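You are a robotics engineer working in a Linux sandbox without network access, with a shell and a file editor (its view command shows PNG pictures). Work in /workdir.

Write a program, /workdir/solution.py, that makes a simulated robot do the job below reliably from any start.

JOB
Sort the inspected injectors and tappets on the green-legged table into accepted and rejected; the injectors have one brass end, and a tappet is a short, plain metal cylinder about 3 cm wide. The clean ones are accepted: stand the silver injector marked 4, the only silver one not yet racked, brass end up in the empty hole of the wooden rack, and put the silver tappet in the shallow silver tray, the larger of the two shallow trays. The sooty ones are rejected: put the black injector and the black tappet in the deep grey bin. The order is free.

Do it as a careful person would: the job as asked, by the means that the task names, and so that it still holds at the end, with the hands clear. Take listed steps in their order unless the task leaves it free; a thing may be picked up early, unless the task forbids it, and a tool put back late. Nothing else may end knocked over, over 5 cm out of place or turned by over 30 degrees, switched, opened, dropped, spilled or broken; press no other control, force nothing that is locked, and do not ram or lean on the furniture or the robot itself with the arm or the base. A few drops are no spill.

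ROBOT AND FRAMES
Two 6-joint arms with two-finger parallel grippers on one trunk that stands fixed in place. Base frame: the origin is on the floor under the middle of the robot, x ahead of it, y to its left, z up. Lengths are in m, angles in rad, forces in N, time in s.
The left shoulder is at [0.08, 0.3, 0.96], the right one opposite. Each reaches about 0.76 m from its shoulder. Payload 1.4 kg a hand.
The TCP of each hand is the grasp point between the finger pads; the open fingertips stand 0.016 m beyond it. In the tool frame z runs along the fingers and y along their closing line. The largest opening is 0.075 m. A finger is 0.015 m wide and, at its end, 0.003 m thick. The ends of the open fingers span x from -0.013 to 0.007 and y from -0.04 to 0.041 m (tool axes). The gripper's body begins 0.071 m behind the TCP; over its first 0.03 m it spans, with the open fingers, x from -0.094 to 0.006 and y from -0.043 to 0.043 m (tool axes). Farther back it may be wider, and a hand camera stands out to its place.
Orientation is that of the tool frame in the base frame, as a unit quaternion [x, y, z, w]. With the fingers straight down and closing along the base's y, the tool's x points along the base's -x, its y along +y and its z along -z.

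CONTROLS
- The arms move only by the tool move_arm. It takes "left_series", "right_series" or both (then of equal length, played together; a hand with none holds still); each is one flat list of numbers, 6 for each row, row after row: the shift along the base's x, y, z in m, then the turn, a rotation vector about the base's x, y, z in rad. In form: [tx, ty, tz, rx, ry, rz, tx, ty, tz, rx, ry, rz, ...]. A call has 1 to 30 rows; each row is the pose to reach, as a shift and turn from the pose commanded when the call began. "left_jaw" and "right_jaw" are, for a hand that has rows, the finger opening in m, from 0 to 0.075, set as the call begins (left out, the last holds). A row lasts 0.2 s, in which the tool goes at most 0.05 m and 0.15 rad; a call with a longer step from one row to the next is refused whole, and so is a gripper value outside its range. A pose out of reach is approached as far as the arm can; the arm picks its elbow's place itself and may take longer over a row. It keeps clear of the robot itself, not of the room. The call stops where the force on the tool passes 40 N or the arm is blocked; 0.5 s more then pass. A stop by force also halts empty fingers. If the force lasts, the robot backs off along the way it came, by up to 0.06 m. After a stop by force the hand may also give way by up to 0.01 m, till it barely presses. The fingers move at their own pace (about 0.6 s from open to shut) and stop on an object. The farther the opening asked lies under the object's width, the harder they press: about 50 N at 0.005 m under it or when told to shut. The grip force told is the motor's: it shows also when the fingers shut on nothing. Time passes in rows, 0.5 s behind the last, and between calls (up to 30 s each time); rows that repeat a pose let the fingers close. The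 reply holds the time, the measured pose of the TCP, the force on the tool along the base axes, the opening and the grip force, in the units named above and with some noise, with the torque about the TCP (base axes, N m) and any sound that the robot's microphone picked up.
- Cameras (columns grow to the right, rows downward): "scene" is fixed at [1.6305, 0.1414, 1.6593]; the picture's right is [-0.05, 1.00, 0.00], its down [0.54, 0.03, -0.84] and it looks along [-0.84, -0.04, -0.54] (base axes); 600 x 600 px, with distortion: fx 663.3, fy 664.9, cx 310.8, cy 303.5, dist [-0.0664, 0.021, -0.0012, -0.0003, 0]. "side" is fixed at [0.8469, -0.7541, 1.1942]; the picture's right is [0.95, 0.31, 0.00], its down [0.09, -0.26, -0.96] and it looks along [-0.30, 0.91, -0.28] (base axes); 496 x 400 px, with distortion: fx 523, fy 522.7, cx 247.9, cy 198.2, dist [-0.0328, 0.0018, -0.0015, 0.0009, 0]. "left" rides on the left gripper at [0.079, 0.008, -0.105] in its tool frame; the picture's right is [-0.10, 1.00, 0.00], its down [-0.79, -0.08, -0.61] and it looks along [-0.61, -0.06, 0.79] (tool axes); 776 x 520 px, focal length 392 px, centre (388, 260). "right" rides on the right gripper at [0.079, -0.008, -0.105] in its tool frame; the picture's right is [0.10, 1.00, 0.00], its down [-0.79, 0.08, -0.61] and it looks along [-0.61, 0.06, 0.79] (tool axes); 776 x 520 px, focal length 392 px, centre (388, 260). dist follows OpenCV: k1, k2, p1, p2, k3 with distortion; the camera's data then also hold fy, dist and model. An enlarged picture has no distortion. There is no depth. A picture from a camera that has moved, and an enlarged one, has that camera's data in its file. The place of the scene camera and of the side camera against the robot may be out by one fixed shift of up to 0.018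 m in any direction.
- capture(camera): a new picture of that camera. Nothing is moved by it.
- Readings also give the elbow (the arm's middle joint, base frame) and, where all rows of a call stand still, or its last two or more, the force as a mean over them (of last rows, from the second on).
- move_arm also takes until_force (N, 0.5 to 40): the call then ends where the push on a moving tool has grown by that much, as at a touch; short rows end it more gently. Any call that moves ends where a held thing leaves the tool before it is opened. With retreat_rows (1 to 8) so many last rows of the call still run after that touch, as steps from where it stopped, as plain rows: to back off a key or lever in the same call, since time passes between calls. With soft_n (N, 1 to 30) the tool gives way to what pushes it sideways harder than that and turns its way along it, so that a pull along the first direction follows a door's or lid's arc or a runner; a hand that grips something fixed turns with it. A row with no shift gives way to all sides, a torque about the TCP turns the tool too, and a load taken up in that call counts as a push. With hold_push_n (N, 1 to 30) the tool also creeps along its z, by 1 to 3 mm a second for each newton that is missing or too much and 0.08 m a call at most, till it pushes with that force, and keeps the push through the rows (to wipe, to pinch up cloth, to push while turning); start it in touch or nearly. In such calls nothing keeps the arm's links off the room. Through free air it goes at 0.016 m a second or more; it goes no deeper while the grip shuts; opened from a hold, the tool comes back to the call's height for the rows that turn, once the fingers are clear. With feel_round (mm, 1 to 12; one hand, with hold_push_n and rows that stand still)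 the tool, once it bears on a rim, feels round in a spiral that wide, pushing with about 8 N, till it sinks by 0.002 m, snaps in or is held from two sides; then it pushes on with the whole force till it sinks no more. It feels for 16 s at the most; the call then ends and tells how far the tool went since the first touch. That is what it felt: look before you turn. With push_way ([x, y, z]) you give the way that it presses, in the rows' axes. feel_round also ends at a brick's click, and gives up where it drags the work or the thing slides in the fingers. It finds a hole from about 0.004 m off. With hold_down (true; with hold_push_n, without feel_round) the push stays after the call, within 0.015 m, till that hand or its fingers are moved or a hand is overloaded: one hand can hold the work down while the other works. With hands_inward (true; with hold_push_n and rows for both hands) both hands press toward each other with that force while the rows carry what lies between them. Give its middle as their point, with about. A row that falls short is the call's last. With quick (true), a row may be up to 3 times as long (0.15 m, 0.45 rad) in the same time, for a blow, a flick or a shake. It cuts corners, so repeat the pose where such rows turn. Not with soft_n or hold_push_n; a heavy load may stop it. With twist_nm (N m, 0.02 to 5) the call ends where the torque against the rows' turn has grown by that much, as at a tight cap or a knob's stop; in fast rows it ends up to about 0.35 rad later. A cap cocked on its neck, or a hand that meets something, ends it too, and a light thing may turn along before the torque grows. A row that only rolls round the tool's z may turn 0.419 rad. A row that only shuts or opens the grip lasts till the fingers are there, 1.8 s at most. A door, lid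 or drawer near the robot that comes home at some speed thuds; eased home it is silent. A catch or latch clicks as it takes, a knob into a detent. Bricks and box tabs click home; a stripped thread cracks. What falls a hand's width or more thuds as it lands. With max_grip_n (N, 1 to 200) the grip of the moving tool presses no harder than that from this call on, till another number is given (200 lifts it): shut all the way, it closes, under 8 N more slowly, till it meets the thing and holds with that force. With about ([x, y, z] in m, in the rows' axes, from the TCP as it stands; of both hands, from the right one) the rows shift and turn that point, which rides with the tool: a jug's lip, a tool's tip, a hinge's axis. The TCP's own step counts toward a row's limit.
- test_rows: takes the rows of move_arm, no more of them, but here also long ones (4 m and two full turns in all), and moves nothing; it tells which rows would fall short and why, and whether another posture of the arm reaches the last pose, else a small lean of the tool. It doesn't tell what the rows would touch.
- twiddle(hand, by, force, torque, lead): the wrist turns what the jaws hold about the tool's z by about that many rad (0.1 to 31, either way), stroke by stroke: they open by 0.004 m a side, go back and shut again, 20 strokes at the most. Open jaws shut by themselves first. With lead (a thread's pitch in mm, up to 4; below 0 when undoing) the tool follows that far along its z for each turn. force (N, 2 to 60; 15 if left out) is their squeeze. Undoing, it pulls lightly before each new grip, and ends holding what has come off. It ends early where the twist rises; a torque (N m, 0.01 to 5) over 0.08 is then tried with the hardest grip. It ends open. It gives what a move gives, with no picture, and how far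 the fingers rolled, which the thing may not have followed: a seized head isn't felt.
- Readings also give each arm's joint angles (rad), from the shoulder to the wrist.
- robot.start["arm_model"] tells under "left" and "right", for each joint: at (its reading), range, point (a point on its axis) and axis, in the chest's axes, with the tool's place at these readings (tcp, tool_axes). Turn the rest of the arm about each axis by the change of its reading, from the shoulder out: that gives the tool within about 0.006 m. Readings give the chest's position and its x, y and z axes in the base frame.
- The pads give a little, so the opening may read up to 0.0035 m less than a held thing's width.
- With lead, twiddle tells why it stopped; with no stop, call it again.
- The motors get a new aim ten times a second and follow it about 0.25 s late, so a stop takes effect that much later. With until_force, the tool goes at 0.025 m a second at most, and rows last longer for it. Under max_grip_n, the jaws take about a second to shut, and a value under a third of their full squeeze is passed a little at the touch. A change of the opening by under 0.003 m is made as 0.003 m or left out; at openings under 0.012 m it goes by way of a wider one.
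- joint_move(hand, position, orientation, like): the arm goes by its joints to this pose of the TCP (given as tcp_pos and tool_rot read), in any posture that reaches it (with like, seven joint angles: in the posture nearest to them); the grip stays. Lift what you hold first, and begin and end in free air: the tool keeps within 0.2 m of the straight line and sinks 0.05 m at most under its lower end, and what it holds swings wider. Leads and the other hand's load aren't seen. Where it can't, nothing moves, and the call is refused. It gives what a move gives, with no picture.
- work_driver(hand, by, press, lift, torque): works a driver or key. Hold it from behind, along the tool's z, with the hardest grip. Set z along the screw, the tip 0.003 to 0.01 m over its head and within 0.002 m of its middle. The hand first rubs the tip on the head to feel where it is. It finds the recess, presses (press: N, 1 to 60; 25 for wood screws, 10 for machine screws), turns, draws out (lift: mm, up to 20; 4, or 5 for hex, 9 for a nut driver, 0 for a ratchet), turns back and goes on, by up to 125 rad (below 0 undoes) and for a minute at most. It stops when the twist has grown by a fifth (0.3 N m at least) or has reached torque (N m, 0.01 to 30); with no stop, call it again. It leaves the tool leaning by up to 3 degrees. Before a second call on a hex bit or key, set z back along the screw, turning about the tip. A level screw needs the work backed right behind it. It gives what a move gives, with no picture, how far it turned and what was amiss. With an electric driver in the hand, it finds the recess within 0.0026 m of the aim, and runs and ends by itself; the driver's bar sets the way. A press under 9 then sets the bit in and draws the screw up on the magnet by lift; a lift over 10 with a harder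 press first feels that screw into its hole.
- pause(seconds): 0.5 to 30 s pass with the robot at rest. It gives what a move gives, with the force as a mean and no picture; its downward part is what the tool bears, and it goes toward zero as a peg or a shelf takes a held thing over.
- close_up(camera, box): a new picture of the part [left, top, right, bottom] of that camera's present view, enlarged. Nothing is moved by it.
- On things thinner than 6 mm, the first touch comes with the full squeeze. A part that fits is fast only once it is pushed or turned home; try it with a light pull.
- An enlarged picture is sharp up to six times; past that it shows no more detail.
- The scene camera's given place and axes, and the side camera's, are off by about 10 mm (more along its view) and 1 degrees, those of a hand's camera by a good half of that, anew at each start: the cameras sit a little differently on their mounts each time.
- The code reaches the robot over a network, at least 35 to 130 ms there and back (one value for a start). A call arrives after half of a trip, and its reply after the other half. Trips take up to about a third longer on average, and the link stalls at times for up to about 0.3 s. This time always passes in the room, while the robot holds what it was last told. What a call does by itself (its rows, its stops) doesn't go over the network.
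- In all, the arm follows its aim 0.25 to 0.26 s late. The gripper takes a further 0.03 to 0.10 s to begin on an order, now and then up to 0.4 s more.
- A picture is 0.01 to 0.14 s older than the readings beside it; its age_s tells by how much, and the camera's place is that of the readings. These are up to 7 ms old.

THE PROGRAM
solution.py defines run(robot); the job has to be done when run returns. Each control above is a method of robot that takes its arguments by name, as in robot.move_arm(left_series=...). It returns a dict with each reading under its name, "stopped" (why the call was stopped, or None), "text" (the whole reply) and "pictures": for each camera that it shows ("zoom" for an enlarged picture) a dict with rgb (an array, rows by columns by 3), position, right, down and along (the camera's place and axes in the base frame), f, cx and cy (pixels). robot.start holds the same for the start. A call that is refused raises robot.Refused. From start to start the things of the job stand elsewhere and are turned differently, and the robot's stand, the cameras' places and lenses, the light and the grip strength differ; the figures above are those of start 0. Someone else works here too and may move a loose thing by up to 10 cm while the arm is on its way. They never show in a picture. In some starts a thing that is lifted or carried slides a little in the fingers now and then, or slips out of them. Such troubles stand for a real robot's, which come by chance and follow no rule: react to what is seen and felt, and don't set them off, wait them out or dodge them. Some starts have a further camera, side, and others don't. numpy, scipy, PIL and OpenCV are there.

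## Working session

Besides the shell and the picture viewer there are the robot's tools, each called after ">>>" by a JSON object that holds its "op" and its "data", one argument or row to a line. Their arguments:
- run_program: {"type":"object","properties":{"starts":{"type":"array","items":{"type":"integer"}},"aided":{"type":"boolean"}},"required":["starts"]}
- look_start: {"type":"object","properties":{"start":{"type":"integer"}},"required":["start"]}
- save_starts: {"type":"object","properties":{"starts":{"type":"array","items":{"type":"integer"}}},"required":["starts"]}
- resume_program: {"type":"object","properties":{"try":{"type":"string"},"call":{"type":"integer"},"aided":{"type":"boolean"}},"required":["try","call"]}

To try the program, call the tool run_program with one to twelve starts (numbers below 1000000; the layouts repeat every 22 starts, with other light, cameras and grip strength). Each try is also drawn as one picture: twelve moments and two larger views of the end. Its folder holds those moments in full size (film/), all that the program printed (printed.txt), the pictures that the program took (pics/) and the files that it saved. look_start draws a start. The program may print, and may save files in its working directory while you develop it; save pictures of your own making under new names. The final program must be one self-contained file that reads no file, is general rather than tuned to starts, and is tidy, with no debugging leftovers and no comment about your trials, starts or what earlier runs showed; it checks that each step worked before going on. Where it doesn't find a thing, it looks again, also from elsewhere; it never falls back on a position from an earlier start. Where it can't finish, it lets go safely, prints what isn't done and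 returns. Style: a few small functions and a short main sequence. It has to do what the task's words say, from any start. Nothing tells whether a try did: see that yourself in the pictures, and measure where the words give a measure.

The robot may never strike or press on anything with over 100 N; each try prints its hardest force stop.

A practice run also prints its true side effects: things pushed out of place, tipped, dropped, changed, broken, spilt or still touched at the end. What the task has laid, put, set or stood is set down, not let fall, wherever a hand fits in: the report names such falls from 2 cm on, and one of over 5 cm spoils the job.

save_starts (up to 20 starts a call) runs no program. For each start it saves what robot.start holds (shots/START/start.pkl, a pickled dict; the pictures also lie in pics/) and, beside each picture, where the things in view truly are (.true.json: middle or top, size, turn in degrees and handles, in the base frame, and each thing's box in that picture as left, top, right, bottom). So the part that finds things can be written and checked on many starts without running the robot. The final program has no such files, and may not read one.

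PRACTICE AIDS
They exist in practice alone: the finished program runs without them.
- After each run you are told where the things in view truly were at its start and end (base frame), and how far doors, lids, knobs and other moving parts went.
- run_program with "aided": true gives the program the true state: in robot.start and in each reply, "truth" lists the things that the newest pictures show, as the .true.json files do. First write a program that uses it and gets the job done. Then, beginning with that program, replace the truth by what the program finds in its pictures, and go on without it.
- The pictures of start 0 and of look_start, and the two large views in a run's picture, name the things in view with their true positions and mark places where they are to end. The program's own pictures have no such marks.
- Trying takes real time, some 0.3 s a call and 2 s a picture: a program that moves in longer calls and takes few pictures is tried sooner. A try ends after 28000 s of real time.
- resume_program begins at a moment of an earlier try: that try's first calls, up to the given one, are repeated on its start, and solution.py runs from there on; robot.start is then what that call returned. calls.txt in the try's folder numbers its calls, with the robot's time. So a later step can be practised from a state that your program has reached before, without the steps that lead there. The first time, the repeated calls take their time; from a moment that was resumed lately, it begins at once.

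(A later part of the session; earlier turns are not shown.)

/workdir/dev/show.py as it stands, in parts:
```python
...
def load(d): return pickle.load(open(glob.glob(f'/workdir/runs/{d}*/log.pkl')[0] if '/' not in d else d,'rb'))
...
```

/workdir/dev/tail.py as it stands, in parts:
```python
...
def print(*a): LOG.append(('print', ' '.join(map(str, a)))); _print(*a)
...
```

```bash
cd /workdir && cat src/f_plan.py src/g_job.py dev/build.sh dev/tail.py dev/hook.py dev/lib.py dev/show.py
```

```text
# ---------------------------------------------------------------- planning

WIDE = {"silver injector": 0.062, "black injector": 0.048, "black tappet": 0.054, "silver tappet": 0.054}
LOOSE = 0.04
SEAT = pose((0.072, 0, 0.075))
TOO_DEAR = 40


def lowest(frames, dots):
    return apply(frames, dots)[..., 2].min(-1)


def crowding(world, opening, ignore=None, margins=((0.004, 12), (0.009, 2), (0.016, 0.7))):
    """A function that rates tool poses by how near the hand and its load come to anything."""
    hand = hand_dots(opening)
    high = hand[:, 2] < -0.025
    reliefs = [world.relief(margin, [n for n in world.things() if n != ignore]) for margin, _ in margins]

    def rate(frames, load=hand[:0]):
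        points = apply(frames, np.r_[hand, load])
        sag = TABLE_Z - points[:, :len(hand), 2][:, high].min(1)
        return sum(weight * np.sqrt(np.maximum(np.maximum(relief(points).max(1), sag + margin), 0) / 0.004)
                   for relief, (margin, weight) in zip(reliefs, margins))
    return rate


def strain(hand, frames):
    room = hand.reach(frames)
    return 3 * np.maximum(0.8 - room, 0) ** 2 + 60 * np.maximum(0.05 - room, 0)


def optimise(rate, low, high):
    """The cost and pose of the cheapest of many random trials, narrowed down round by round."""
    random, low, high = np.random.default_rng(0), np.array(low), np.array(high)
    trials = random.uniform(low, high, (1500, len(low)))
    for scale in (0.1, 0.06, 0.035, 0.02, 0.01, 0):
        frames, cost = rate(*trials.T)
        best = trials[np.argsort(cost)[:15]]
        trials = np.r_[best, random.choice(best, 300) + scale * (high - low) * random.normal(size=(300, len(low)))]
        trials = trials.clip(low, high)
    return cost.min(), frames[cost.argmin()]


def askew(name, parts):
    """The cost of letting a part go in these orientations: how far it would tip."""
    tilt = np.arctan2(np.hypot(parts[:, 0, 2], parts[:, 1, 2]), parts[:, 2, 2])
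    if name == "silver injector":
        return (tilt / 0.035) ** 2
    if name == "black injector":
        return ((tilt - 1.5) / 0.3) ** 2
    return (np.min([tilt, np.pi - tilt, abs(tilt - np.pi / 2) + 0.25], 0) / 0.2) ** 2


def plan_place(world, hand, name, hold=None):
    """The cost and tool pose of the best way to put a part away; without a hold, for the best hold."""
    container, crowded = world[TARGETS[name]], crowding(world, LOOSE, name)
    solids, size = SHAPES[name], SHAPES[TARGETS[name]][0].corners.max(0)
    outward = np.degrees(np.arctan2(*hand.outward(container)[1::-1]))

    def in_rack(heading, pitch, roll):
        turns = tool_turn(outward + heading, pitch, roll)
        parts = turns @ (spun(1, pitch - 180) if hold is None else hold)
        middle = apply(parts, np.array([[0, 0, -0.03]]))[:, 0]
        frames = pose((container @ SEAT)[:3, 3] - 0.03 * UP - middle) @ turns
        return frames, askew(name, parts) + crowded(frames) + strain(hand, raised(frames, 0.045))

    def on_floor(x, y, extra, heading, pitch, roll):
        turns = tool_turn(outward + heading, pitch, roll)
        parts = np.broadcast_to(pose(-0.005 * UP), turns.shape) if hold is None else turns @ hold
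        height = extra + np.maximum(-lowest(parts, corners(solids)) if hold is not None else 0.018,
                                    0.001 - lowest(turns, corners(fingers(LOOSE))))
        frames = pose(apply(container, np.c_[x, y, x * 0 + 1] * size) + height[:, None] * UP) @ turns
        cost = ((height + parts[:, 2, 3] - 0.013) / 0.009) ** 2 + 0.5 * (x ** 2 + y ** 2) + strain(hand, frames)
        if hold is None:
            return frames, cost + crowded(frames, edge_dots([rod(20, -5, 5, "dark", sides=8)])) + (roll / 20) ** 2
        return frames, cost + askew(name, parts) + crowded(frames, apply(hold, edge_dots(solids)[::2]))

    if TARGETS[name] == "rack":
        return optimise(in_rack, (-45, 45, -4), (45, 80, 4))
    return optimise(on_floor, (-0.75, -0.75, 0, -45, 20, -60), (0.75, 0.75, 0.025, 45, 70, 60))


def plan_pick(world, hand, name):
    """The cost and tool pose of the best grip across the part's axis, counting how it can then be put away."""
    part, crowded = world[name], crowding(world, WIDE[name], name)
    place_cost, place = plan_place(world, hand, name)
    ground = lowest(part, corners(SHAPES[name]))

    def grips(spin, slant):
        frames = part @ spun(2, spin) @ spun(1, slant)
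        closing = frames[:, :3, 1]
        away = unit(UP - closing * closing[:, 2:])
        lift = np.maximum(ground + 0.002 - lowest(frames, corners(fingers(WIDE[name]))), 0) / np.maximum(away[:, 2], 0.1)
        frames = pose(away * lift[:, None]) @ frames
        cost = (np.maximum(lift - 0.006, 0) / 0.003) ** 2 + (closing[:, 2] / 0.2) ** 2 + strain(hand, frames)
        cost += askew(name, place @ np.linalg.inv(frames) @ part) + np.cross(hand.outward(frames), frames[:, :3, 2])[:, 2] ** 2
        return frames, cost + np.max([crowded(backed(frames, d)) for d in (0, 0.025, 0.05)], 0)

    if place_cost > TOO_DEAR:
        return place_cost, None
    cost, frame = optimise(grips, (0, 0), (360, 360))
    return cost + place_cost, frame


def plan_look(world, hand, name):
    """A tool pose with room around it from which the camera has a free view of the thing."""
    crowded, middle = crowding(world, hand.opening, margins=((0.025, 20),)), world[name][:3, 3] + 0.005 * UP
    outward = np.degrees(np.arctan2(*hand.outward(world[name])[1::-1]))
    relief = world.relief(0.008, [n for n in world.things() if n != name])

    def lookouts(heading, pitch, roll, across, distance):
        turns = tool_turn(outward + heading, pitch, roll)
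        sight = ((turns @ hand.mount)[:, :3, :3] @ unit(np.c_[across, 0 * across - 0.4, 0 * across + 1])[..., None])[..., 0]
        frames = pose(middle - distance[:, None] * sight - (turns @ hand.mount)[:, :3, 3]) @ turns
        hidden = relief(middle - np.arange(0.015, 0.2, 0.005)[:, None, None] * sight).max(0)
        cost = 300 * np.maximum(hidden, 0) + 2 * sight[:, 2] + (roll / 90) ** 2 + across ** 2 + 5 * distance
        return frames, cost + strain(hand, frames) + crowded(frames, hand.load())

    return optimise(lookouts, (-40, 10, -100, -0.65, 0.2), (40, 70, 100, 0.65, 0.35))[1]


# ---------------------------------------------------------------- steps

LOOKOUTS = [  # x, y to the hand's own side, z, heading toward that side, pitch
    (0.40, 0.21, 1.09, 0, 23), (0.48, 0.13, 1.09, -10, 38), (0.44, 0.36, 1.08, 5, 30), (0.36, 0.1, 1.06, -10, 12)]


def lookout(hand, k=0):
    x, y, z, heading, pitch = LOOKOUTS[k]
    return pose((x, hand.sign * y, z)) @ tool_turn(hand.sign * heading, pitch)


def travel(world, hand, goal):
    """Go to the goal, or as near above it as there is ample room, passing over whatever is in the way."""
    crowded, load = crowding(world, hand.opening, margins=((0.022, 1),)), hand.load()

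    def free(frames):
        return crowded(frames, load).max() == 0 and lowest(frames, np.r_[load, [0.016 * UP]]).min() > TABLE_Z + 0.02

    def lifted(frame, height=0):
        frames = hand.leaned(raised(frame, max(height - frame[2, 3], 0) + np.arange(0, 0.2, 0.01)))
        return next((f for f in frames if free(f[None])), frames[-1])

    for height in np.arange(TABLE_Z, 1.13, 0.015):
        ends = lifted(hand.frame, height), lifted(goal, height)
        if free(hand.path(*ends)):
            break
    for frame in (*ends, lifted(goal)):
        if apart(frame, hand.frame) > 0.004:
            hand.go(frame)


def survey(world, names):
    """Look over the table from one place after another until the named things are all found."""
    for k in range(len(LOOKOUTS)):
        for hand in world.hands * 2:
            if world.missing.isdisjoint(names):
                return
            travel(world, hand, lookout(hand, k))
            world.look(hand, wide=k > 0)


def choose(world, names):
    """The part to do next, with the hand and the grip: the first that is easy, else the easiest."""
    plans = []
    for name in names:
        plans += [(*plan_pick(world, hand, name), hand, name) for hand in world.hands]
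        cost, grip, hand, name = min(plans, key=lambda plan: plan[0])
        if cost < 8:
            break
    if cost > TOO_DEAR:
        raise Setback("no hand can get at " + ", ".join(names))
    return hand, name, grip


def pick(world, hand, name, grip):
    planned = world[name]

    def sighted():
        world.look(hand)
        if name in world.missing or apart(world[name], planned) > 0.02:
            raise Setback(f"the {name} is not where it was")
        return carried(grip, planned, world[name])

    hand.grip(WIDE[name])
    travel(world, hand, raised(backed(grip, 0.1), 0.02))
    for distance in (0.055, 0.022):
        hand.settle(backed(sighted(), distance), 0.005, 0.02, 2)
    hand.settle(sighted())
    hand.settle(sighted())
    hand.grip(0)
    if not 0.021 < hand.opening < 0.034:
        hand.grip(WIDE[name])
        raise Setback(f"the fingers did not close on the {name}")
    hold = np.linalg.inv(hand.frame) @ world[name]
    hand.held = name
    hand.hold = pose(hold[:3, 3] * [1, 0, 1], swing(hold[:3, 2], unit(hold[:3, 2] * [1, 0, 1])) @ hold[:3, :3])
    hand.go(raised(hand.frame, 0.025), 0.012)
    world.look(hand)


def put(world, hand):
    name, target, hold = hand.held, TARGETS[hand.held], hand.hold
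    cost, goal = plan_place(world, hand, name, hold)
    planned = world[target]
    inside = np.linalg.inv(planned) @ goal @ hold

    def sighted(height):
        world.look(hand)
        if target in world.missing or apart(world[target], planned) > 0.015:
            raise Setback(f"the {target} is not where it was")
        return carried(hand.frame, hand.frame @ hand.hold, raised(world[target] @ inside, height))

    travel(world, hand, raised(goal, 0.08))
    if target == "rack":
        for height, within in ((0.055, 0.003), (0.033, 0.0015), (0.024, 0.0007), (0.024, 0.0007), (0.012, 0.002), (0, 0.001)):
            hand.settle(sighted(height), within, 0.008, 5)
        world.look(hand)
    else:
        hand.settle(sighted(0.035), 0.003)
        hand.settle(sighted(0), 0.002)
    world.let_go(hand)
    hand.grip(LOOSE)
    hand.go(raised(hand.frame, 0.05), 0.012)
    travel(world, hand, plan_look(world, hand, name))
    world.look(hand)
    return name


def run(robot):
    world, todo = World(robot), list(TARGETS)
    for hand in world.hands:
        hand.go(raised(hand.frame, 0.1))
    for _ in range(6):
        try:
            survey(world, [*CONTAINERS, *todo])
            hand, name, grip = choose(world, [n for n in todo if n not in world.missing])
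            for other in world.hands:
                if other is not hand:
                    travel(world, other, lookout(other))
            pick(world, hand, name, grip)
            todo.remove(put(world, hand))
        except Setback as setback:
            print(setback)
        if not todo:
            break
    for hand in world.hands:
        travel(world, hand, lookout(hand))
#!/bin/bash
# usage: build.sh [final|dev|hook]
cd /workdir; cat src/[a-y]_*.py > solution.py
if [ "$1" = hook ]; then sed -e '/#HOOK/r dev/hook.py' dev/tail.py >> solution.py; elif [ "$1" != final ]; then cat dev/tail.py >> solution.py; fi
python -c "import ast;ast.parse(open('solution.py').read())"


# ======== DEV LOGGING ========
import pickle, time, traceback
LOG = []
def _wrap(owner, name, after=None):
    f = owner[name] if isinstance(owner, dict) else getattr(owner, name)
    def g(*a, **k):
        t = time.process_time()
        if after is None: LOG.append(('call', name, [x if isinstance(x, str) else getattr(x, 'side', None) for x in a]))
        r = f(*a, **k)
        if after: after(r, time.process_time() - t, *a, **k)
        return r
    if isinstance(owner, dict): owner[name] = g
    else: setattr(owner, name, g)
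class Proxy:
    def __init__(s, robot):
        s.robot, s.start, s.Refused, s.n, s.pics = robot, robot.start, robot.Refused, 0, 0
        LOG.append(('start', {k: v for k, v in robot.start.items() if k != 'pictures'}))
    def __getattr__(s, name):
        def call(**k):
            r = getattr(s.robot, name)(**k); s.n += 1
            d = {a: b for a, b in r.items() if a != 'pictures'}
            d['pictures'] = {c: {**{a: b for a, b in p.items() if a != 'rgb'}, 'png': cv2.imencode('.png', p['rgb'])[1]} for c, p in r.get('pictures', {}).items()}
            LOG.append(('robot', s.n, name, k, d))
            return r
        return call
def _looked(r, t, w, hand, **k):
    LOG.append(('look', hand.side, dict(poses=w.belief.poses, cov=w.belief.cov, missing=set(w.missing), seen=r, held=hand.held, hold=hand.hold, mount=hand.mount, opening=hand.opening, reading=hand.reading, t=t)))
def _fitted(r, t, b, view, names, *a, **k):
    LOG.append(('fit', view.camera, r[1], b.poses[view.camera]))
_wrap(World, 'look', _looked); _wrap(Belief, 'fit', _fitted)
for _n in ('plan_pick', 'plan_place'):
    _wrap(globals(), _n, lambda r, t, w, h, name, *a, _n=_n: LOG.append(('plan', _n, h.side, name, r, t)))
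_wrap(Hand, 'go', lambda r, t, h, goal, *a: LOG.append(('go', h.side, goal, h.frame)))
for _n in ('pick', 'put', 'survey', 'travel'): _wrap(globals(), _n)
_print = print
def print(*a): LOG.append(('print', ' '.join(map(str, a)))); _print(*a)
_run = run
#HOOK
def run(robot):
    try: _run(Proxy(robot))
    except Exception: print(traceback.format_exc()[-900:])
    finally: pickle.dump(LOG, open('log.pkl', 'wb'))
_grip = Hand.grip
def _grip2(h, opening):
    if opening == LOOSE or opening == 0:
        for cam in ('side', 'scene'):
            p = h.robot.start['pictures'].get(cam)
            if p is None: continue
            d = backed(h.frame, 0.06)[:3, 3] - p['position']; z = d @ p['along']
            u, v, r = p['cx'] + p['f'] * (d @ p['right']) / z, p['cy'] + p['f'] * (d @ p['down']) / z, 0.13 * p['f'] / z
            H, W = p['rgb'].shape[:2]
            try: h.robot.close_up(camera=cam, box=[int(max(0, u - r)), int(max(0, v - r)), int(min(W, u + r)), int(min(H, v + r))]); break
            except Exception as e: pass
    _grip(h, opening)
Hand.grip = _grip2
import sys,pickle,glob,json,time,os
os.environ['OMP_NUM_THREADS']=os.environ['OPENBLAS_NUM_THREADS']='1'
sys.path.insert(0,'/workdir/dev')
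from mont import mont
for _f in sorted(glob.glob('/workdir/src/[a-y]_*.py')): exec(compile(open(_f).read(),_f,'exec'))
np.set_printoptions(linewidth=200,suppress=True,precision=1)
NAMES={'diesel injector':'silver injector','sooty injector':'black injector','bucket tappet':'silver tappet','sooty tappet':'black tappet','parts bin':'bin','tappet tray':'tray','injector rack':'rack'}
def truth_poses(*lists):
    o={}
    for L in lists:
      for t in L or []:
        if t['name']=='injector rack fourth hole' and 'rack' not in o: o['rack']=pose([t['top'][0],t['top'][1]+.072,.85],turn([0,0,-np.pi/2]))
        if t['name'] not in NAMES or (t['name']=='diesel injector' and t['centre'][2]>0.905): continue
        n=NAMES[t['name']];c=np.array(t['centre']);y=np.radians(t['yaw'])
        if n=='black injector':
            R=turn([0,0,y])@turn([0,np.radians(85.2),0]); o[n]=pose(np.r_[c[:2],.8627]+R[:,2]*.0165,R)
        elif n=='silver injector': o[n]=pose([c[0],c[1],.919],turn([0,0,y+np.pi/2]))
        else: o[n]=pose([c[0],c[1],.85+.0123*('tappet' in n)],turn([0,0,y]))
    return o
def draw(view,rgb,bodies,scale=1,col=(0,0,255),im=None):
    if im is None: im=cv2.resize(np.ascontiguousarray((255*(rgb[:375,:,::-1]/255)**.7).astype(np.uint8)),None,fx=scale,fy=scale,interpolation=cv2.INTER_CUBIC)
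    if bodies:
        p,_,_=view.outline(bodies,spacing=3/scale)
        for u in (view.project(p)+.5)*scale-.5: cv2.circle(im,(int(round(u[0])),int(round(u[1]))),0,col,-1)
    return im
from lib import *
def load(d): return pickle.load(open(glob.glob(f'/workdir/runs/{d}*/log.pkl')[0] if '/' not in d else d,'rb'))
AB={'rack':'ra','bin':'bi','tray':'tr','silver injector':'SI','black injector':'BI','silver tappet':'ST','black tappet':'BT','fingers':'f'}
def f3(v,k=1000): return '('+' '.join('%.1f'%x for x in np.array(v)*k)+')'
def i3(v,k=1000): return '('+' '.join('%.0f'%x for x in np.array(v)*k)+')'
def ypr(F):
    z=F[:3,2]; h=np.degrees(np.arctan2(z[1],z[0])); p=np.degrees(np.arccos(-z[2])); R=np.linalg.inv(tool_turn(h,p))@F
    return '%d,%d,%d'%(h,p,np.degrees(np.arctan2(R[1,0],R[0,0])))
def looks(LOG):
    out=[];fits=[]
    for e in LOG:
        if e[0]=='robot' and e[2]=='capture': cap=e; fits=[]
        if e[0]=='fit': fits.append(e)
        if e[0]=='look':
            p=dict(cap[4]['pictures'][e[1]]); p['rgb']=cv2.imdecode(p['png'],1); out.append(dict(n=cap[1],side=e[1],pic=p,fits=fits,truth=cap[4].get('truth'),**e[2]))
    return out
def overlay(l,scale=1):
    v=View(l['side'],l['pic']); v.frame=l['poses'][l['side']]; v.near=[(fingers(l['opening']),np.linalg.inv(l['mount']))]
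    B=[(SHAPES[n],l['poses'][n]) for n in SHAPES if n in l['poses'] and n!=l['held']]
    if l['held']: B.append((SHAPES[l['held']],v.frame@np.linalg.inv(l['mount'])@l['hold']))
    im=draw(v,l['pic']['rgb'],B,scale); v.near=[]; draw(v,None,[(fingers(l['opening']),v.frame@np.linalg.inv(l['mount']))],scale,(0,255,0),im)
    cv2.putText(im,str(l['n']),(5,20),0,.7,(0,255,255),2); return im
if __name__=='__main__':
  LOG=load(sys.argv[1]); mode=sys.argv[2] if len(sys.argv)>2 else 's'
  if mode=='p':
    L={l['n']:l for l in looks(LOG)}; ns=[int(x) for x in sys.argv[5:]]
    cv2.imwrite('/workdir/out/m.png',mont([overlay(L[n]) for n in ns],int(sys.argv[3]),int(sys.argv[4]))); sys.exit()
  lo,hi=(int(sys.argv[3]),int(sys.argv[4])) if len(sys.argv)>3 else (0,9999)
  n=0;fits=[];gos=[]
  for e in LOG:
    if e[0]=='robot':
        n=e[1]; r=e[4]
        if e[2]=='capture': fits=[]; cap=r
        if e[2]=='move_arm':
            side='left' if 'left_series' in e[3] else 'right'; last=r
            if lo<=n<=hi and (side+'_jaw' in e[3] or r['stopped']): print(n,'  jaw',e[3].get(side+'_jaw'),'->',r[side+'_gripper_width'],r[side+'_finger_force'],r['stopped'] or '')
            for k in r:
                if lo<=n<=hi and ('reach' in k or 'sound' in k or 'hear' in k): print(n,'  !!',k[:90],str(r[k])[:80])
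    if e[0]=='fit': fits.append(e)
    if not lo<=n<=hi: continue
    if e[0]=='call' and e[1] in('pick','put','survey'): print(n,'==',e[1],[x for x in e[2] if x])
    if e[0]=='print': print(n,'PRINT',e[1])
    if e[0]=='plan' and mode!='q' and e[4][1] is not None and e[4][0]<30: print(n,'  ',e[1],e[2][0],AB[e[3]],'%.1f'%e[4][0],i3(e[4][1][:3,3]),ypr(e[4][1]))
    if e[0]=='go' and mode=='v': print(n,'   go',i3(e[2][:3,3]),ypr(e[2]),'err',f3(step_between(e[2],e[3])[:3]),'F',i3(last[e[1]+'_force'],1),'w%.1f'%(last[e[1]+'_gripper_width']*1000))
    if e[0]=='look' and mode!='q':
        l=e[2]; tool=l['poses'][e[1]]@np.linalg.inv(l['mount']); main=[f for f in fits if len(f[2])>1][:1]
        s=' '.join('%s%d/%d'%(AB[k],v[0]*100,v[1]) for f in main for k,v in f[2].items() if v[1]>5)
        d=step_between(main[0][3]@np.linalg.inv(l['mount']),tool) if main else np.zeros(6)
        h=' hold%s a%.1f m%d/%d'%(f3(l['hold'][:3,3]),np.degrees(np.arctan2(l['hold'][0,2],l['hold'][2,2])),*(lambda v:(v[0]*100,v[1]))(fits[0][2][l['held']])) if l['held'] else ''
        print(n,e[1][0],i3(tool[:3,3]),'d%s %.1f'%(i3(d[:3]),np.degrees(np.linalg.norm(d[3:]))),s+h,'MISS '+','.join(AB[k] for k in l['missing']) if l['missing'] else '')
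```

```bash
cd /workdir && cat dev/e1.py dev/base.py dev/p1.py && ls runs runs/007_start0 && python - <<'E'
import pickle
s=pickle.load(open('shots/0/start.pkl','rb'))
print(s.keys()); print(s['arm_model'])
E
```

```text
from show import *
from base import Kin,JI
def true_cams(d):
    LOG=load(d); st=LOG[0][1]; T=truth_poses(st['truth']); out=[]; q={}
    R={e[1]:e[4] for e in LOG if e[0]=='robot'}
    for l in looks(LOG):
        T.update(truth_poses(l['truth']))
        if 'rack' not in l['poses']: continue
        last=max(n for n in R if n<l['n'] and 'left_joint angles' in R[n])
        v=View(l['side'],l['pic']); v.near=[(fingers(l['opening']),np.linalg.inv(l['mount']))]
        if l['held']: v.near.append((SHAPES[l['held']],np.linalg.inv(l['mount'])@l['hold']))
        B=Belief(SHAPES); B.put(l['side'],T['rack']@np.linalg.inv(l['poses']['rack'])@l['poses'][l['side']],spread(3,1))
        N=[n for n in T if n in CONTAINERS]
        for n in N: B.put(n,T[n],spread((.5,.5,.1),(0,0,.3)))
        B,m=B.fit(v,N)
        sc=sum(a*b for a,b in m.values())/max(1,sum(b for a,b in m.values()))
        if sc>.45: out.append((l['n'],l['side'],np.array(R[last][l['side']+'_joint angles'])[JI],l['reading'],B.poses[l['side']]@np.linalg.inv(l['mount']),l['held']))
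    return st,out
if __name__=='__main__':
  st,out=true_cams(sys.argv[1]); pickle.dump((st,out),open('out/tc.pkl','wb'))
  K=Kin(st['arm_model']['right']); O=[o for o in out if o[1]=='right']; S=np.r_[[1000]*3,[57.3*3]*3]
  Y=np.array([step_between(o[3],o[4]) for o in O])
  def A(o,kinds):
    J=K.fk(o[2])[2]; R=o[3][:3,:3]; c=[]
    if 'j' in kinds: c.append(J)
    if 't' in kinds: c.append(np.kron(np.eye(2),R))
    if 'p' in kinds: c.append(np.kron(np.eye(2),R)[:,:3])
    if 'l' in kinds: c.append(J*(J[2]*(.2 if o[5] else 0)))
    return np.hstack(c)
  for kinds in('t','j','jp','jt','jpl'):
    M=np.vstack([A(o,kinds)*S[:,None] for o in O]); x=np.linalg.solve(M.T@M+np.eye(M.shape[1])*400,M.T@(Y*S).ravel()); r=((Y*S).ravel()-M@x).reshape(-1,6)/[1,1,1,3,3,3]
    print(kinds,'rms',np.sqrt((r**2).mean(0)),'max',abs(r).max(0),'x',x*1000)
    if kinds=='jp': keep=r
  for o,y,r in list(zip(O,Y,keep))[::2]: print(o[0],i3(o[2],57.3),i3(y[:3]),f3(y[3:],57.3),r,o[5] or '')
import numpy as np, pickle
from scipy.spatial.transform import Rotation as Rot
def rot(v): return Rot.from_rotvec(v).as_matrix()
def rv(R): return Rot.from_matrix(R).as_rotvec()
DOWN=np.diag([-1.,1,-1])
def tool(yaw,pitch,roll=0):
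    yaw,pitch,roll=np.radians([yaw,pitch,roll])
    return rot([0,0,yaw])@rot([0,-pitch,0])@DOWN@rot([0,0,roll])
JI=[0,1,3,4,5,6]
class Kin:
    def __init__(s,m,chest=(0,0,.96)):
        k=JI
        s.at=np.array(m['at'])[k]; s.rng=np.array(m['range'])[k]; s.pt=np.array(m['point'])[k]+chest; s.ax=np.array(m['axis'])[k]
        s.ax/=np.linalg.norm(s.ax,axis=1)[:,None]
        s.tcp=np.array(m['tcp'])+chest; s.R=Rot.from_matrix(np.array(m['tool_axes']).T).as_matrix()
    def fk(s,q):
        R=np.eye(3);t=np.zeros(3);A=[];P=[]
        for a,p,d in zip(s.ax,s.pt,q-s.at):
            A.append(R@a);P.append(R@p+t)
            r=rot(a*d); t=t+R@(p-r@p); R=R@r
        p=R@s.tcp+t;A=np.array(A)
        return p,R@s.R,np.r_[np.cross(A,p-np.array(P)).T,A.T]
    def ik(s,p,R,q=None,m=0.0):
        q=s.at.copy() if q is None else q.copy()
        W=np.array([1,1,1,.3,.3,.3])
        for i in range(60):
            pp,RR,J=s.fk(q)
            e=np.r_[p-pp,rv(R@RR.T)]*W
            if np.linalg.norm(e)<1e-5: return q
            J=J*W[:,None]
            dq=np.linalg.solve(J.T@J+1e-5*np.eye(6),J.T@e)
            q=np.clip(q+dq*min(1,0.4/abs(dq).max()),s.rng[:,0]+m,s.rng[:,1]-m)
        return None
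LOG=[];MOV=[]
class Arm:
    def __init__(s,robot,side):
        s.robot=robot;s.side=side;s.read(robot.start);s.K=Kin(robot.start['arm_model'][side])
        s.cp,s.cR=s.p.copy(),s.R.copy()
    def read(s,r):
        s.r=r;s.p=np.array(r[s.side+'_tcp_pos']);s.R=Rot.from_quat(r[s.side+'_tool_rot']).as_matrix();s.q=np.array(r[s.side+'_joint angles'])[JI]
    def cmd(s,p,R,n=None,tag='',**kw):
        d=np.r_[p-s.cp,rv(R@s.cR.T)]
        n=n or int(min(30,max(2,np.ceil(max(np.linalg.norm(d[:3])/0.025,np.linalg.norm(d[3:])/0.085)))))
        t=np.arange(1,n+1)/n; t=0.5-0.5*np.cos(np.pi*t)
        r=s.robot.move_arm(**{s.side+'_series':np.outer(t,d).ravel().tolist()},**kw)
        s.read(r); s.cp,s.cR=np.array(p),R
        MOV.append(dict(side=s.side,tag=tag,cp=s.cp,cR=R,r={k:v for k,v in r.items() if k not in('pictures','text')}))
    def go(s,p,R,**kw): s.cmd(s.cp+p-s.p,R@s.R.T@s.cR,**kw)
    def snap(s,tag,truth=None):
        r=s.robot.capture(camera=s.side)
        LOG.append(dict(tag=tag,side=s.side,pic=r['pictures'][s.side],p=s.p,R=s.R,q=s.q,w=s.r[s.side+'_gripper_width'],truth=s.robot.start.get('truth'),now=r.get('truth')))
def zoom_on(robot,cam,X,half):
    p=robot.start['pictures'][cam]
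    d=X-p['position'];z=d@p['along'];uv=np.array([p['cx']+p['f']*(d@p['right'])/z,p['cy']+p['f']*(d@p['down'])/z]);h=half*p['f']/z
    return robot.close_up(camera=cam,box=[int(max(0,uv[0]-h)),int(max(0,uv[1]-h)),int(uv[0]+h),int(uv[1]+h)])['pictures']['zoom']
from lib import *
class Fake:
    def __init__(s,st): s.start=st
def alltruth(s):
    L=[]
    for f in glob.glob(f'shots/{s}/pics/*.true.json'):
        d=json.load(open(f)); L.append([v for v in d.values() if isinstance(v,list)][-1] if isinstance(d,dict) else d)
    return truth_poses(*L)
def ypr(F):
    z=F[:3,2]; h=np.degrees(np.arctan2(z[1],z[0])); p=np.degrees(np.arccos(-z[2])); R=np.linalg.inv(tool_turn(h,p))@F
    return '(%d,%d,%d)'%(h,p,np.degrees(np.arctan2(R[1,0],R[0,0])))
def world_of(s):
    W=World(Fake(pickle.load(open(f'shots/{s}/start.pkl','rb'))))
    for n,F in alltruth(s).items(): W.belief.put(n,F,spread(1,1))
    return W
if __name__=='__main__':
  for s in map(int,sys.argv[1:]):
    W=world_of(s); out='%2d'%s; t=time.time()
    for n in TARGETS:
        for h in W.hands:
            c,g=plan_pick(W,h,n)
            if c<25:
                hold=np.linalg.inv(g)@W[n]; c2,p=plan_place(W,h,n,hold); out+=' |%s%s%s %.1f %.1f %s'%(n[0],n.split()[1][0],h.side[0].upper(),c,c2,ypr(g))+(ypr(p)+'f%.0f'%((p@hold)[2,3]*1000-869) if n[0]=='b' else '')
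    print(out,'%.0fs'%(time.time()-t),flush=True)
runs:
003_start7
004_start14
005_start14
006_start1
006_start11
006_start17
006_start19
006_start3
006_start6
007_start0

runs/007_start0:
calls.txt
film
film.png
log.pkl
pics
printed.txt
solution.py
dict_keys(['stopped', 'text', 'time', 'left_tcp_pos', 'left_tool_rot', 'left_force', 'left_moment', 'left_gripper_width', 'left_finger_force', 'left_joint angles', 'left_elbow', 'right_tcp_pos', 'right_tool_rot', 'right_force', 'right_moment', 'right_gripper_width', 'right_finger_force', 'right_joint angles', 'right_elbow', 'chest position', 'chest axes', 'pictures', 'arm_model'])
{'left': {'at': [0.00192, 0.46321, 0.0, 1.61321, 1.08507, 1.57673, -0.00506], 'range': [[-2.58309, 3.01942], [-1.53589, 2.05949], [0.0, 0.0], [0.03491, 3.05433], [-1.53589, 1.53589], [0.03491, 3.10669], [-2.05949, 2.05949]], 'point': [[0.06, 0.3, -0.0409], [0.08, 0.2999, 0.0], [0.08, 0.2999, 0.0], [0.198, 0.2997, 0.2362], [0.4414, 0.2993, 0.17], [0.4794, 0.2992, 0.0952], [0.4392, 0.2995, 0.0607]], 'axis': [[0.0, 0.0, -1.0], [0.0019, 1.0, 0.0], [0.0, 0.0, 0.0], [0.0019, 1.0, 0.0], [0.0019, 1.0, 0.0], [0.9998, -0.0019, -0.0199], [0.0199, -0.006, 0.9998]], 'slides': [False, False, False, False, False, False, False], 'tcp': [0.3926, 0.3006, -0.0694], 'tool_axes': [[-0.9998, 0.007, 0.0199], [0.0071, 1.0, 0.0059], [-0.0199, 0.006, -0.9998]]}, 'right': {'at': [-0.00576, 0.46548, 0.0, 1.62839, 1.03917, 1.56416, -0.00611], 'range': [[-2.58309, 3.01942], [-1.53589, 2.05949], [0.0, 0.0], [0.03491, 3.05433], [-1.53589, 1.53589], [0.03491, 3.10669], [-2.05949, 2.05949]], 'point': [[0.06, -0.3, -0.0409], [0.08, -0.3001, 0.0], [0.08, -0.3001, 0.0], [0.1985, -0.3008, 0.2359], [0.4407, -0.3021, 0.1655], [0.4808, -0.3024, 0.0919], [0.4416, -0.3019, 0.0562]], 'axis':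 [[0.0, 0.0, 1.0], [0.0057, 1.0, 0.0], [0.0, 0.0, 0.0], [0.0057, 1.0, 0.0], [0.0057, 1.0, 0.0], [-0.9999, 0.0057, -0.0086], [0.0086, 0.0066, -0.9999]], 'slides': [False, False, False, False, False, False, False], 'tcp': [0.3988, -0.3011, -0.0751], 'tool_axes': [[-1.0, -0.0005, -0.0086], [-0.0005, 1.0, 0.0066], [0.0086, 0.0066, -0.9999]]}}
```

```bash
cd /workdir && python dev/show.py 007 v 0 130 | cut -c1-190
```

```text
1    go (399 -301 985) 38,0,38 err (-1.3 -0.6 -4.4) F (-6 -0 -3) w75.1
2    go (393 301 991) 163,1,163 err (-1.3 -0.1 -5.0) F (-0 1 -2) w75.1
2 == survey []
3    go (400 -210 1090) 0,23,0 err (1.6 1.0 -1.4) F (-1 -1 -3) w75.1
4 r (409 -206 1083) d(0 0 0) 0.0  MISS ST,BI,SI,BT,tr
5    go (400 210 1090) 0,23,0 err (0.9 -0.4 0.2) F (-0 1 -2) w75.1
6 l (408 214 1099) d(7 5 9) 3.7 ra66/404 bi62/517 
6    plan_place r SI 5.1 (704 -9 925) 7,67,0
6    plan_pick r SI 5.2 (545 -93 919) 25,67,0
6    plan_place l SI 7.7 (704 -9 925) -10,77,0
6    plan_pick l SI 13.1 (545 -93 919) -39,74,0
7    go (400 210 1090) 0,23,0 err (0.7 1.9 5.4) F (-2 0 -2) w75.1
8    go (400 210 1090) 0,23,0 err (-0.7 0.1 1.4) F (-2 2 -2) w75.1
8 == pick ['right', 'silver injector']
9   jaw 0.062 -> 0.0621 0.0 
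10    go (462 -133 977) 25,67,0 err (1.1 -1.3 9.7) F (-0 -0 3) w62.1
11    go (462 -133 977) 25,67,0 err (0.2 -0.3 0.8) F (-3 -0 0) w62.1
12 r (466 -140 961) d(4 -7 -17) 0.6 ra54/347 bi50/606 tr63/354 SI61/196 BI58/61 ST68/76 
13    go (490 -114 940) 25,67,0 err (-5.4 -1.9 -6.5) F (-3 -2 1) w62.1
14    go (490 -114 940) 25,67,0 err (0.1 -0.2 -0.2) F (-4 -2 1) w62.1
15 r (491 -115 940) d(1 -1 0) 0.5 ra53/364 bi56/279 tr63/353 SI61/234 BI61/140 ST65/81 
16    go (518 -101 927) 25,67,0 err (0.3 -0.2 1.4) F (-4 -3 1) w62.1
17 r (519 -102 928) d(1 -1 -1) 0.3 ra53/357 bi58/251 tr66/334 SI56/274 BI59/208 ST66/89 
18    go (536 -91 919) 25,67,0 err (0.5 0.8 0.3) F (-3 -2 2) w62.1
19 r (537 -91 919) d(1 -1 -0) 0.1 ra57/388 bi71/265 tr64/314 SI48/303 BI54/251 ST60/94 
20    go (536 -91 919) 25,67,0 err (1.4 -0.3 0.5) F (-3 -2 0) w62.1
22   jaw 0.0 -> 0.0297 50.3 
23    go (538 -92 945) 25,67,0 err (-6.7 -2.9 -24.6) F (0 -1 -4) w29.7
24 r (531 -94 919) d(0 1 -1) 0.2 ra55/351 bi51/252 tr62/332 BI61/239 ST71/91 hold(0.7 0.6 -0.1) a-111.2 m58/296 
24 == put ['right']
24    plan_place r SI 4.9 (697 -10 926) 7,68,0
25    go (531 -94 1015) 25,64,0 err (1.8 2.1 -2.4) F (1 -0 -5) w29.7
26    go (697 -10 1015) 7,68,0 err (2.4 -0.8 9.8) F (-7 -4 -3) w29.7
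27    go (697 -10 1006) 7,68,0 err (0.6 1.1 3.9) F (4 1 0) w29.7
28 r (700 -6 1005) d(2 3 -5) 1.9 ra48/355 bi54/168 hold(0.4 0.5 1.0) a-111.0 m56/297 
29    go (696 -9 981) 7,68,0 err (-1.5 0.4 -19.2) F (15 8 -0) w29.7
30    go (696 -9 981) 7,68,0 err (1.0 1.6 -3.7) F (8 4 -0) w29.7
31    go (696 -9 981) 7,68,0 err (-0.1 0.7 5.0) F (9 5 -1) w29.7
32    go (696 -9 981) 7,68,0 err (-1.8 0.4 3.9) F (-9 -6 -4) w29.7
33    go (696 -9 981) 7,68,0 err (0.1 1.1 7.0) F (-2 -1 -1) w29.7
34 r (695 -6 988) d(-0 2 0) 0.5 ra44/556 bi63/291 hold(0.3 0.5 1.1) a-111.0 m58/298 
35    go (696 -9 959) 7,69,0 err (-0.2 -0.7 -2.6) F (1 3 -2) w29.7
36    go (696 -9 959) 7,69,0 err (-0.2 -1.4 -2.9) F (-3 -2 -2) w29.7
37    go (696 -9 959) 7,69,0 err (0.1 -0.9 0.8) F (-6 -3 -4) w29.7
38 r (698 -9 960) d(2 1 0) 0.2 ra56/831 bi57/501 hold(0.8 0.4 0.9) a-108.7 m51/308 
39    go (696 -9 950) 7,71,0 err (0.8 0.6 -9.0) F (7 4 -0) w29.7
40    go (696 -9 950) 7,71,0 err (0.0 -0.3 0.9) F (12 7 -2) w29.7
41    go (696 -9 950) 7,71,0 err (0.6 -1.3 0.9) F (9 6 -2) w29.7
42    go (696 -9 950) 7,71,0 err (-0.3 -0.7 -1.3) F (8 5 -2) w29.7
43    go (696 -9 950) 7,71,0 err (-0.6 -0.2 -1.6) F (-2 -1 -4) w29.7
44 r (695 -11 947) d(0 -2 -2) 0.2 ra53/883 bi63/487 hold(-0.9 0.5 2.1) a-110.6 m40/291 
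45    go (694 -10 949) 7,69,0 err (0.3 -0.1 6.5) F (-6 -3 -6) w29.7
46    go (694 -10 949) 7,69,0 err (0.1 0.3 8.2) F (-11 -7 -3) w29.7
47    go (694 -10 949) 7,69,0 err (0.8 1.0 9.0) F (-3 -3 -1) w29.7
48    go (694 -10 949) 7,69,0 err (-0.2 0.6 0.7) F (-8 -5 -1) w29.7
49    go (694 -10 949) 7,69,0 err (0.2 -0.5 0.6) F (3 2 -0) w29.7
50 r (694 -11 951) d(0 -0 2) 0.2 ra57/878 bi56/423 hold(-1.3 0.6 2.6) a-111.1 m42/290 
51    go (693 -10 937) 7,69,0 err (0.6 -0.3 6.5) F (-3 -2 2) w29.7
52    go (693 -10 937) 7,69,0 err (1.6 0.5 -0.1) F (-2 -1 -0) w29.7
53 r (694 -10 938) d(-0 -1 1) 0.3 ra54/848 bi64/576 hold(-1.5 0.4 2.8) a-111.3 m39/286 
54    go (692 -10 924) 8,68,0 err (1.5 0.6 3.7) F (2 2 2) w29.7
55    go (692 -10 924) 8,68,0 err (2.3 -1.5 0.9) F (-4 -3 0) w29.7
56    go (692 -10 924) 8,68,0 err (1.1 0.8 1.1) F (0 0 -1) w29.7
57    go (692 -10 924) 8,68,0 err (-0.5 0.1 0.5) F (-2 -2 -1) w29.7
58 r (692 -11 925) d(1 -1 0) 0.3 ra44/979 bi58/643 hold(-1.5 0.4 2.8) a-111.2 m33/289 
60   jaw 0.04 -> 0.0397 0.0 
61    go (690 -11 973) 7,67,0 err (-1.2 -0.1 -14.3) F (0 1 -2) w39.7
62    go (689 -11 999) 7,66,0 err (0.4 -0.3 13.7) F (-10 -7 -3) w39.7
63    go (655 -37 1020) 33,52,-45 err (-0.7 4.4 -1.4) F (-5 -2 -3) w39.7
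64    go (655 -37 1020) 33,52,-45 err (0.8 -0.1 -5.7) F (8 4 2) w39.7
65 r (647 -33 1019) d(-9 3 4) 4.5 ra40/556 bi44/88 tr48/338 SI61/157 ST64/92 
65 == survey []
65    plan_place r BI 3.0 (727 -173 884) 6,54,3
65    plan_pick r BI 3.4 (541 -159 867) 58,47,0
66    go (400 210 1090) 0,23,0 err (-1.3 -0.9 -2.1) F (-4 2 -4) w75.1
66 == pick ['right', 'black injector']
67   jaw 0.048 -> 0.0478 0.2 
68    go (503 -221 956) 58,47,0 err (2.0 -0.6 6.0) F (8 0 2) w47.8
69    go (503 -221 956) 58,47,0 err (-0.8 -0.3 2.2) F (1 1 -0) w47.8
70 r (507 -220 968) d(4 2 11) 2.6 ra50/264 bi55/902 tr69/254 SI49/58 BI54/161 ST56/49 BT70/18 
71    go (522 -194 905) 61,47,0 err (-0.8 -0.8 9.7) F (1 0 2) w47.8
72    go (522 -194 905) 61,47,0 err (-2.1 -1.0 -4.3) F (-9 -1 -0) w47.8
73 r (522 -198 902) d(2 -3 1) 0.4 ra62/266 bi53/589 tr64/181 SI23/8 BI61/213 ST49/43 
74    go (533 -173 882) 61,47,0 err (-0.5 0.7 1.9) F (-3 -2 1) w47.8
75 r (532 -173 883) d(-0 -0 -1) 0.3 ra55/248 bi61/384 tr59/169 BI64/236 ST65/44 
76    go (541 -159 867) 60,47,0 err (-0.8 -1.6 -0.9) F (-5 -2 1) w47.8
77    go (541 -159 867) 60,47,0 err (-0.3 0.8 -0.6) F (-5 -1 -0) w47.8
78 r (541 -158 866) d(0 -1 -0) 0.3 ra54/174 bi53/355 tr51/101 BI60/256 ST66/34 
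79    go (541 -159 867) 61,47,0 err (2.5 -0.0 0.6) F (1 -1 1) w47.8
80    go (541 -159 867) 61,47,0 err (3.2 0.7 0.7) F (2 -1 1) w47.8
81    go (541 -159 867) 61,47,0 err (1.8 0.2 -0.4) F (4 1 2) w47.8
82    go (541 -159 867) 61,47,0 err (1.6 0.3 -0.3) F (4 1 2) w47.5
84   jaw 0.0 -> 0.0302 50.1 
85    go (541 -158 892) 61,47,0 err (-12.2 -1.6 -22.9) F (-0 0 -5) w30.2
86 r (528 -160 869) d(-0 0 -0) 0.3 ra55/101 bi54/311 tr58/113 ST54/9 hold(2.7 0.1 0.5) a-47.1 m61/255 
86 == put ['right']
86    plan_place r BI 4.8 (732 -162 887) 6,55,1
87    go (528 -160 955) 64,45,4 err (4.4 0.1 2.7) F (-2 -0 -3) w30.2
88    go (732 -162 977) 6,59,1 err (-0.0 0.2 6.6) F (-6 -2 -2) w30.2
89    go (732 -162 977) 6,59,1 err (-1.7 0.1 -16.9) F (9 2 -0) w30.2
90 r (731 -163 943) d(0 -1 -17) 5.0 bi68/932 hold(3.2 -0.0 0.2) a-46.9 m58/256 
91    go (734 -162 922) 3,55,-1 err (-0.1 -1.5 -1.0) F (2 0 -2) w30.2
92 r (732 -160 922) d(-2 3 1) 1.0 bi87/162 hold(3.2 -0.0 0.2) a-46.9 m12/191 
93    go (733 -162 887) 3,55,-2 err (-3.1 1.1 -0.7) F (17 4 -3) w30.2
94    go (733 -162 887) 3,55,-2 err (-0.3 -0.6 5.5) F (4 2 -4) w30.2
95    go (733 -162 887) 3,55,-2 err (2.4 2.0 13.9) F (-10 -2 -1) w30.2
96    go (733 -162 887) 3,55,-2 err (1.1 0.7 2.7) F (-4 0 -1) w30.2
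98   jaw 0.04 -> 0.0402 0.0 
99    go (735 -161 941) 4,56,-2 err (4.9 1.8 4.9) F (-6 -1 -2) w40.2
100    go (740 -159 955) 4,57,-2 err (-0.6 -0.1 4.1) F (-9 -2 -2) w40.2
101    go (685 -173 978) 24,45,-42 err (0.9 -0.1 -16.8) F (3 2 -1) w40.2
102    go (685 -173 978) 24,45,-42 err (-1.0 -0.8 -1.2) F (9 2 0) w40.2
103 r (685 -163 980) d(1 11 3) 5.1 ra23/123 bi49/865 tr17/82 SI27/60 BI10/254 ST31/79 
103 == survey []
103    plan_place r BT 4.5 (725 -114 889) 12,56,8
103    plan_pick r BT 5.7 (643 -286 868) 44,47,0
104    go (400 210 1090) 0,23,0 err (0.5 -1.5 1.3) F (-4 1 -4) w75.1
104 == pick ['right', 'black tappet']
105   jaw 0.054 -> 0.0543 0.0 
106    go (590 -337 956) 44,47,0 err (1.5 -0.3 5.8) F (-4 1 -1) w54.3
107    go (590 -337 956) 44,47,0 err (-1.4 -0.1 2.0) F (-5 3 -3) w54.3
108 r (592 -337 966) d(3 0 8) 1.9 ra47/190 bi59/711 tr76/271 SI42/61 ST56/58 BT47/76 
109    go (614 -314 905) 44,47,0 err (0.9 -2.2 12.7) F (-1 0 2) w54.3
110    go (614 -314 905) 44,47,0 err (-1.1 0.7 -2.9) F (-4 0 1) w54.3
111 r (614 -314 902) d(1 -1 0) 0.4 ra55/128 bi53/479 tr76/261 ST64/60 BT31/85 
112    go (631 -297 883) 44,47,0 err (-2.4 -2.6 -3.7) F (-4 -0 -0) w54.3
113    go (631 -297 883) 44,47,0 err (2.2 1.5 -1.1) F (1 -1 -0) w54.3
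114 r (633 -296 881) d(-0 -1 -0) 0.4 ra55/83 bi44/487 tr70/253 ST76/65 BT42/100 
115    go (643 -285 867) 44,47,0 err (-0.9 0.3 2.9) F (-10 1 0) w54.3
116    go (643 -285 867) 44,47,0 err (0.6 -0.0 -0.8) F (-5 1 0) w54.3
117 r (643 -286 867) d(-0 -1 1) 0.2 ra57/56 bi51/401 tr73/208 ST67/70 BT41/111 
118    go (643 -285 867) 44,47,0 err (0.8 -1.0 0.1) F (-6 0 -0) w54.3
120   jaw 0.0 -> 0.03 49.8 
121    go (643 -286 893) 44,46,0 err (-3.2 0.0 -13.1) F (-3 1 -3) w30.0
122 r (639 -287 879) d(-1 -1 -0) 0.2 ra62/83 bi44/427 tr70/239 SI14/11 ST71/67 hold(3.0 -0.2 6.0) a-131.9 m78/106 
122 == put ['right']
122    plan_place r BT 4.8 (727 -103 887) 20,54,4
123   jaw None -> 0.0 26.4 stopped in row 7 (right hand): the held thing left the tool; the commanded pose is now the measured one
123   !! heard thud
123 PRINT the part slipped out of the fingers
123 == survey []
124    go (644 -287 1035) 42,49,-2 err (0.5 0.5 -1.2) F (10 -2 3) w0.0
125    go (400 -210 1090) 0,23,0 err (3.1 0.9 -3.6) F (4 0 3) w0.0
126    go (400 -210 1090) 0,23,0 err (-1.5 0.3 -2.1) F (1 -1 -1) w0.0
127 r (396 -206 1088) d(-3 4 0) 4.2 ra60/415 bi58/369 tr53/149 SI31/60 ST54/80 BT4/38 MISS BT
128 l (400 207 1091) d(0 -1 -0) 0.2 ra64/349 bi62/472 tr66/496 SI44/55 BI35/38 ST74/73 
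128    plan_place r BT 4.2 (728 -114 889) 18,56,7
128    plan_pick r BT 5.2 (606 -234 868) 11,46,0
128 == pick ['right', 'black tappet']
129   jaw 0.054 -> 0.0543 0.1 
130    go (535 -249 956) 11,46,0 err (-0.4 0.6 11.1) F (3 1 2) w54.3
```

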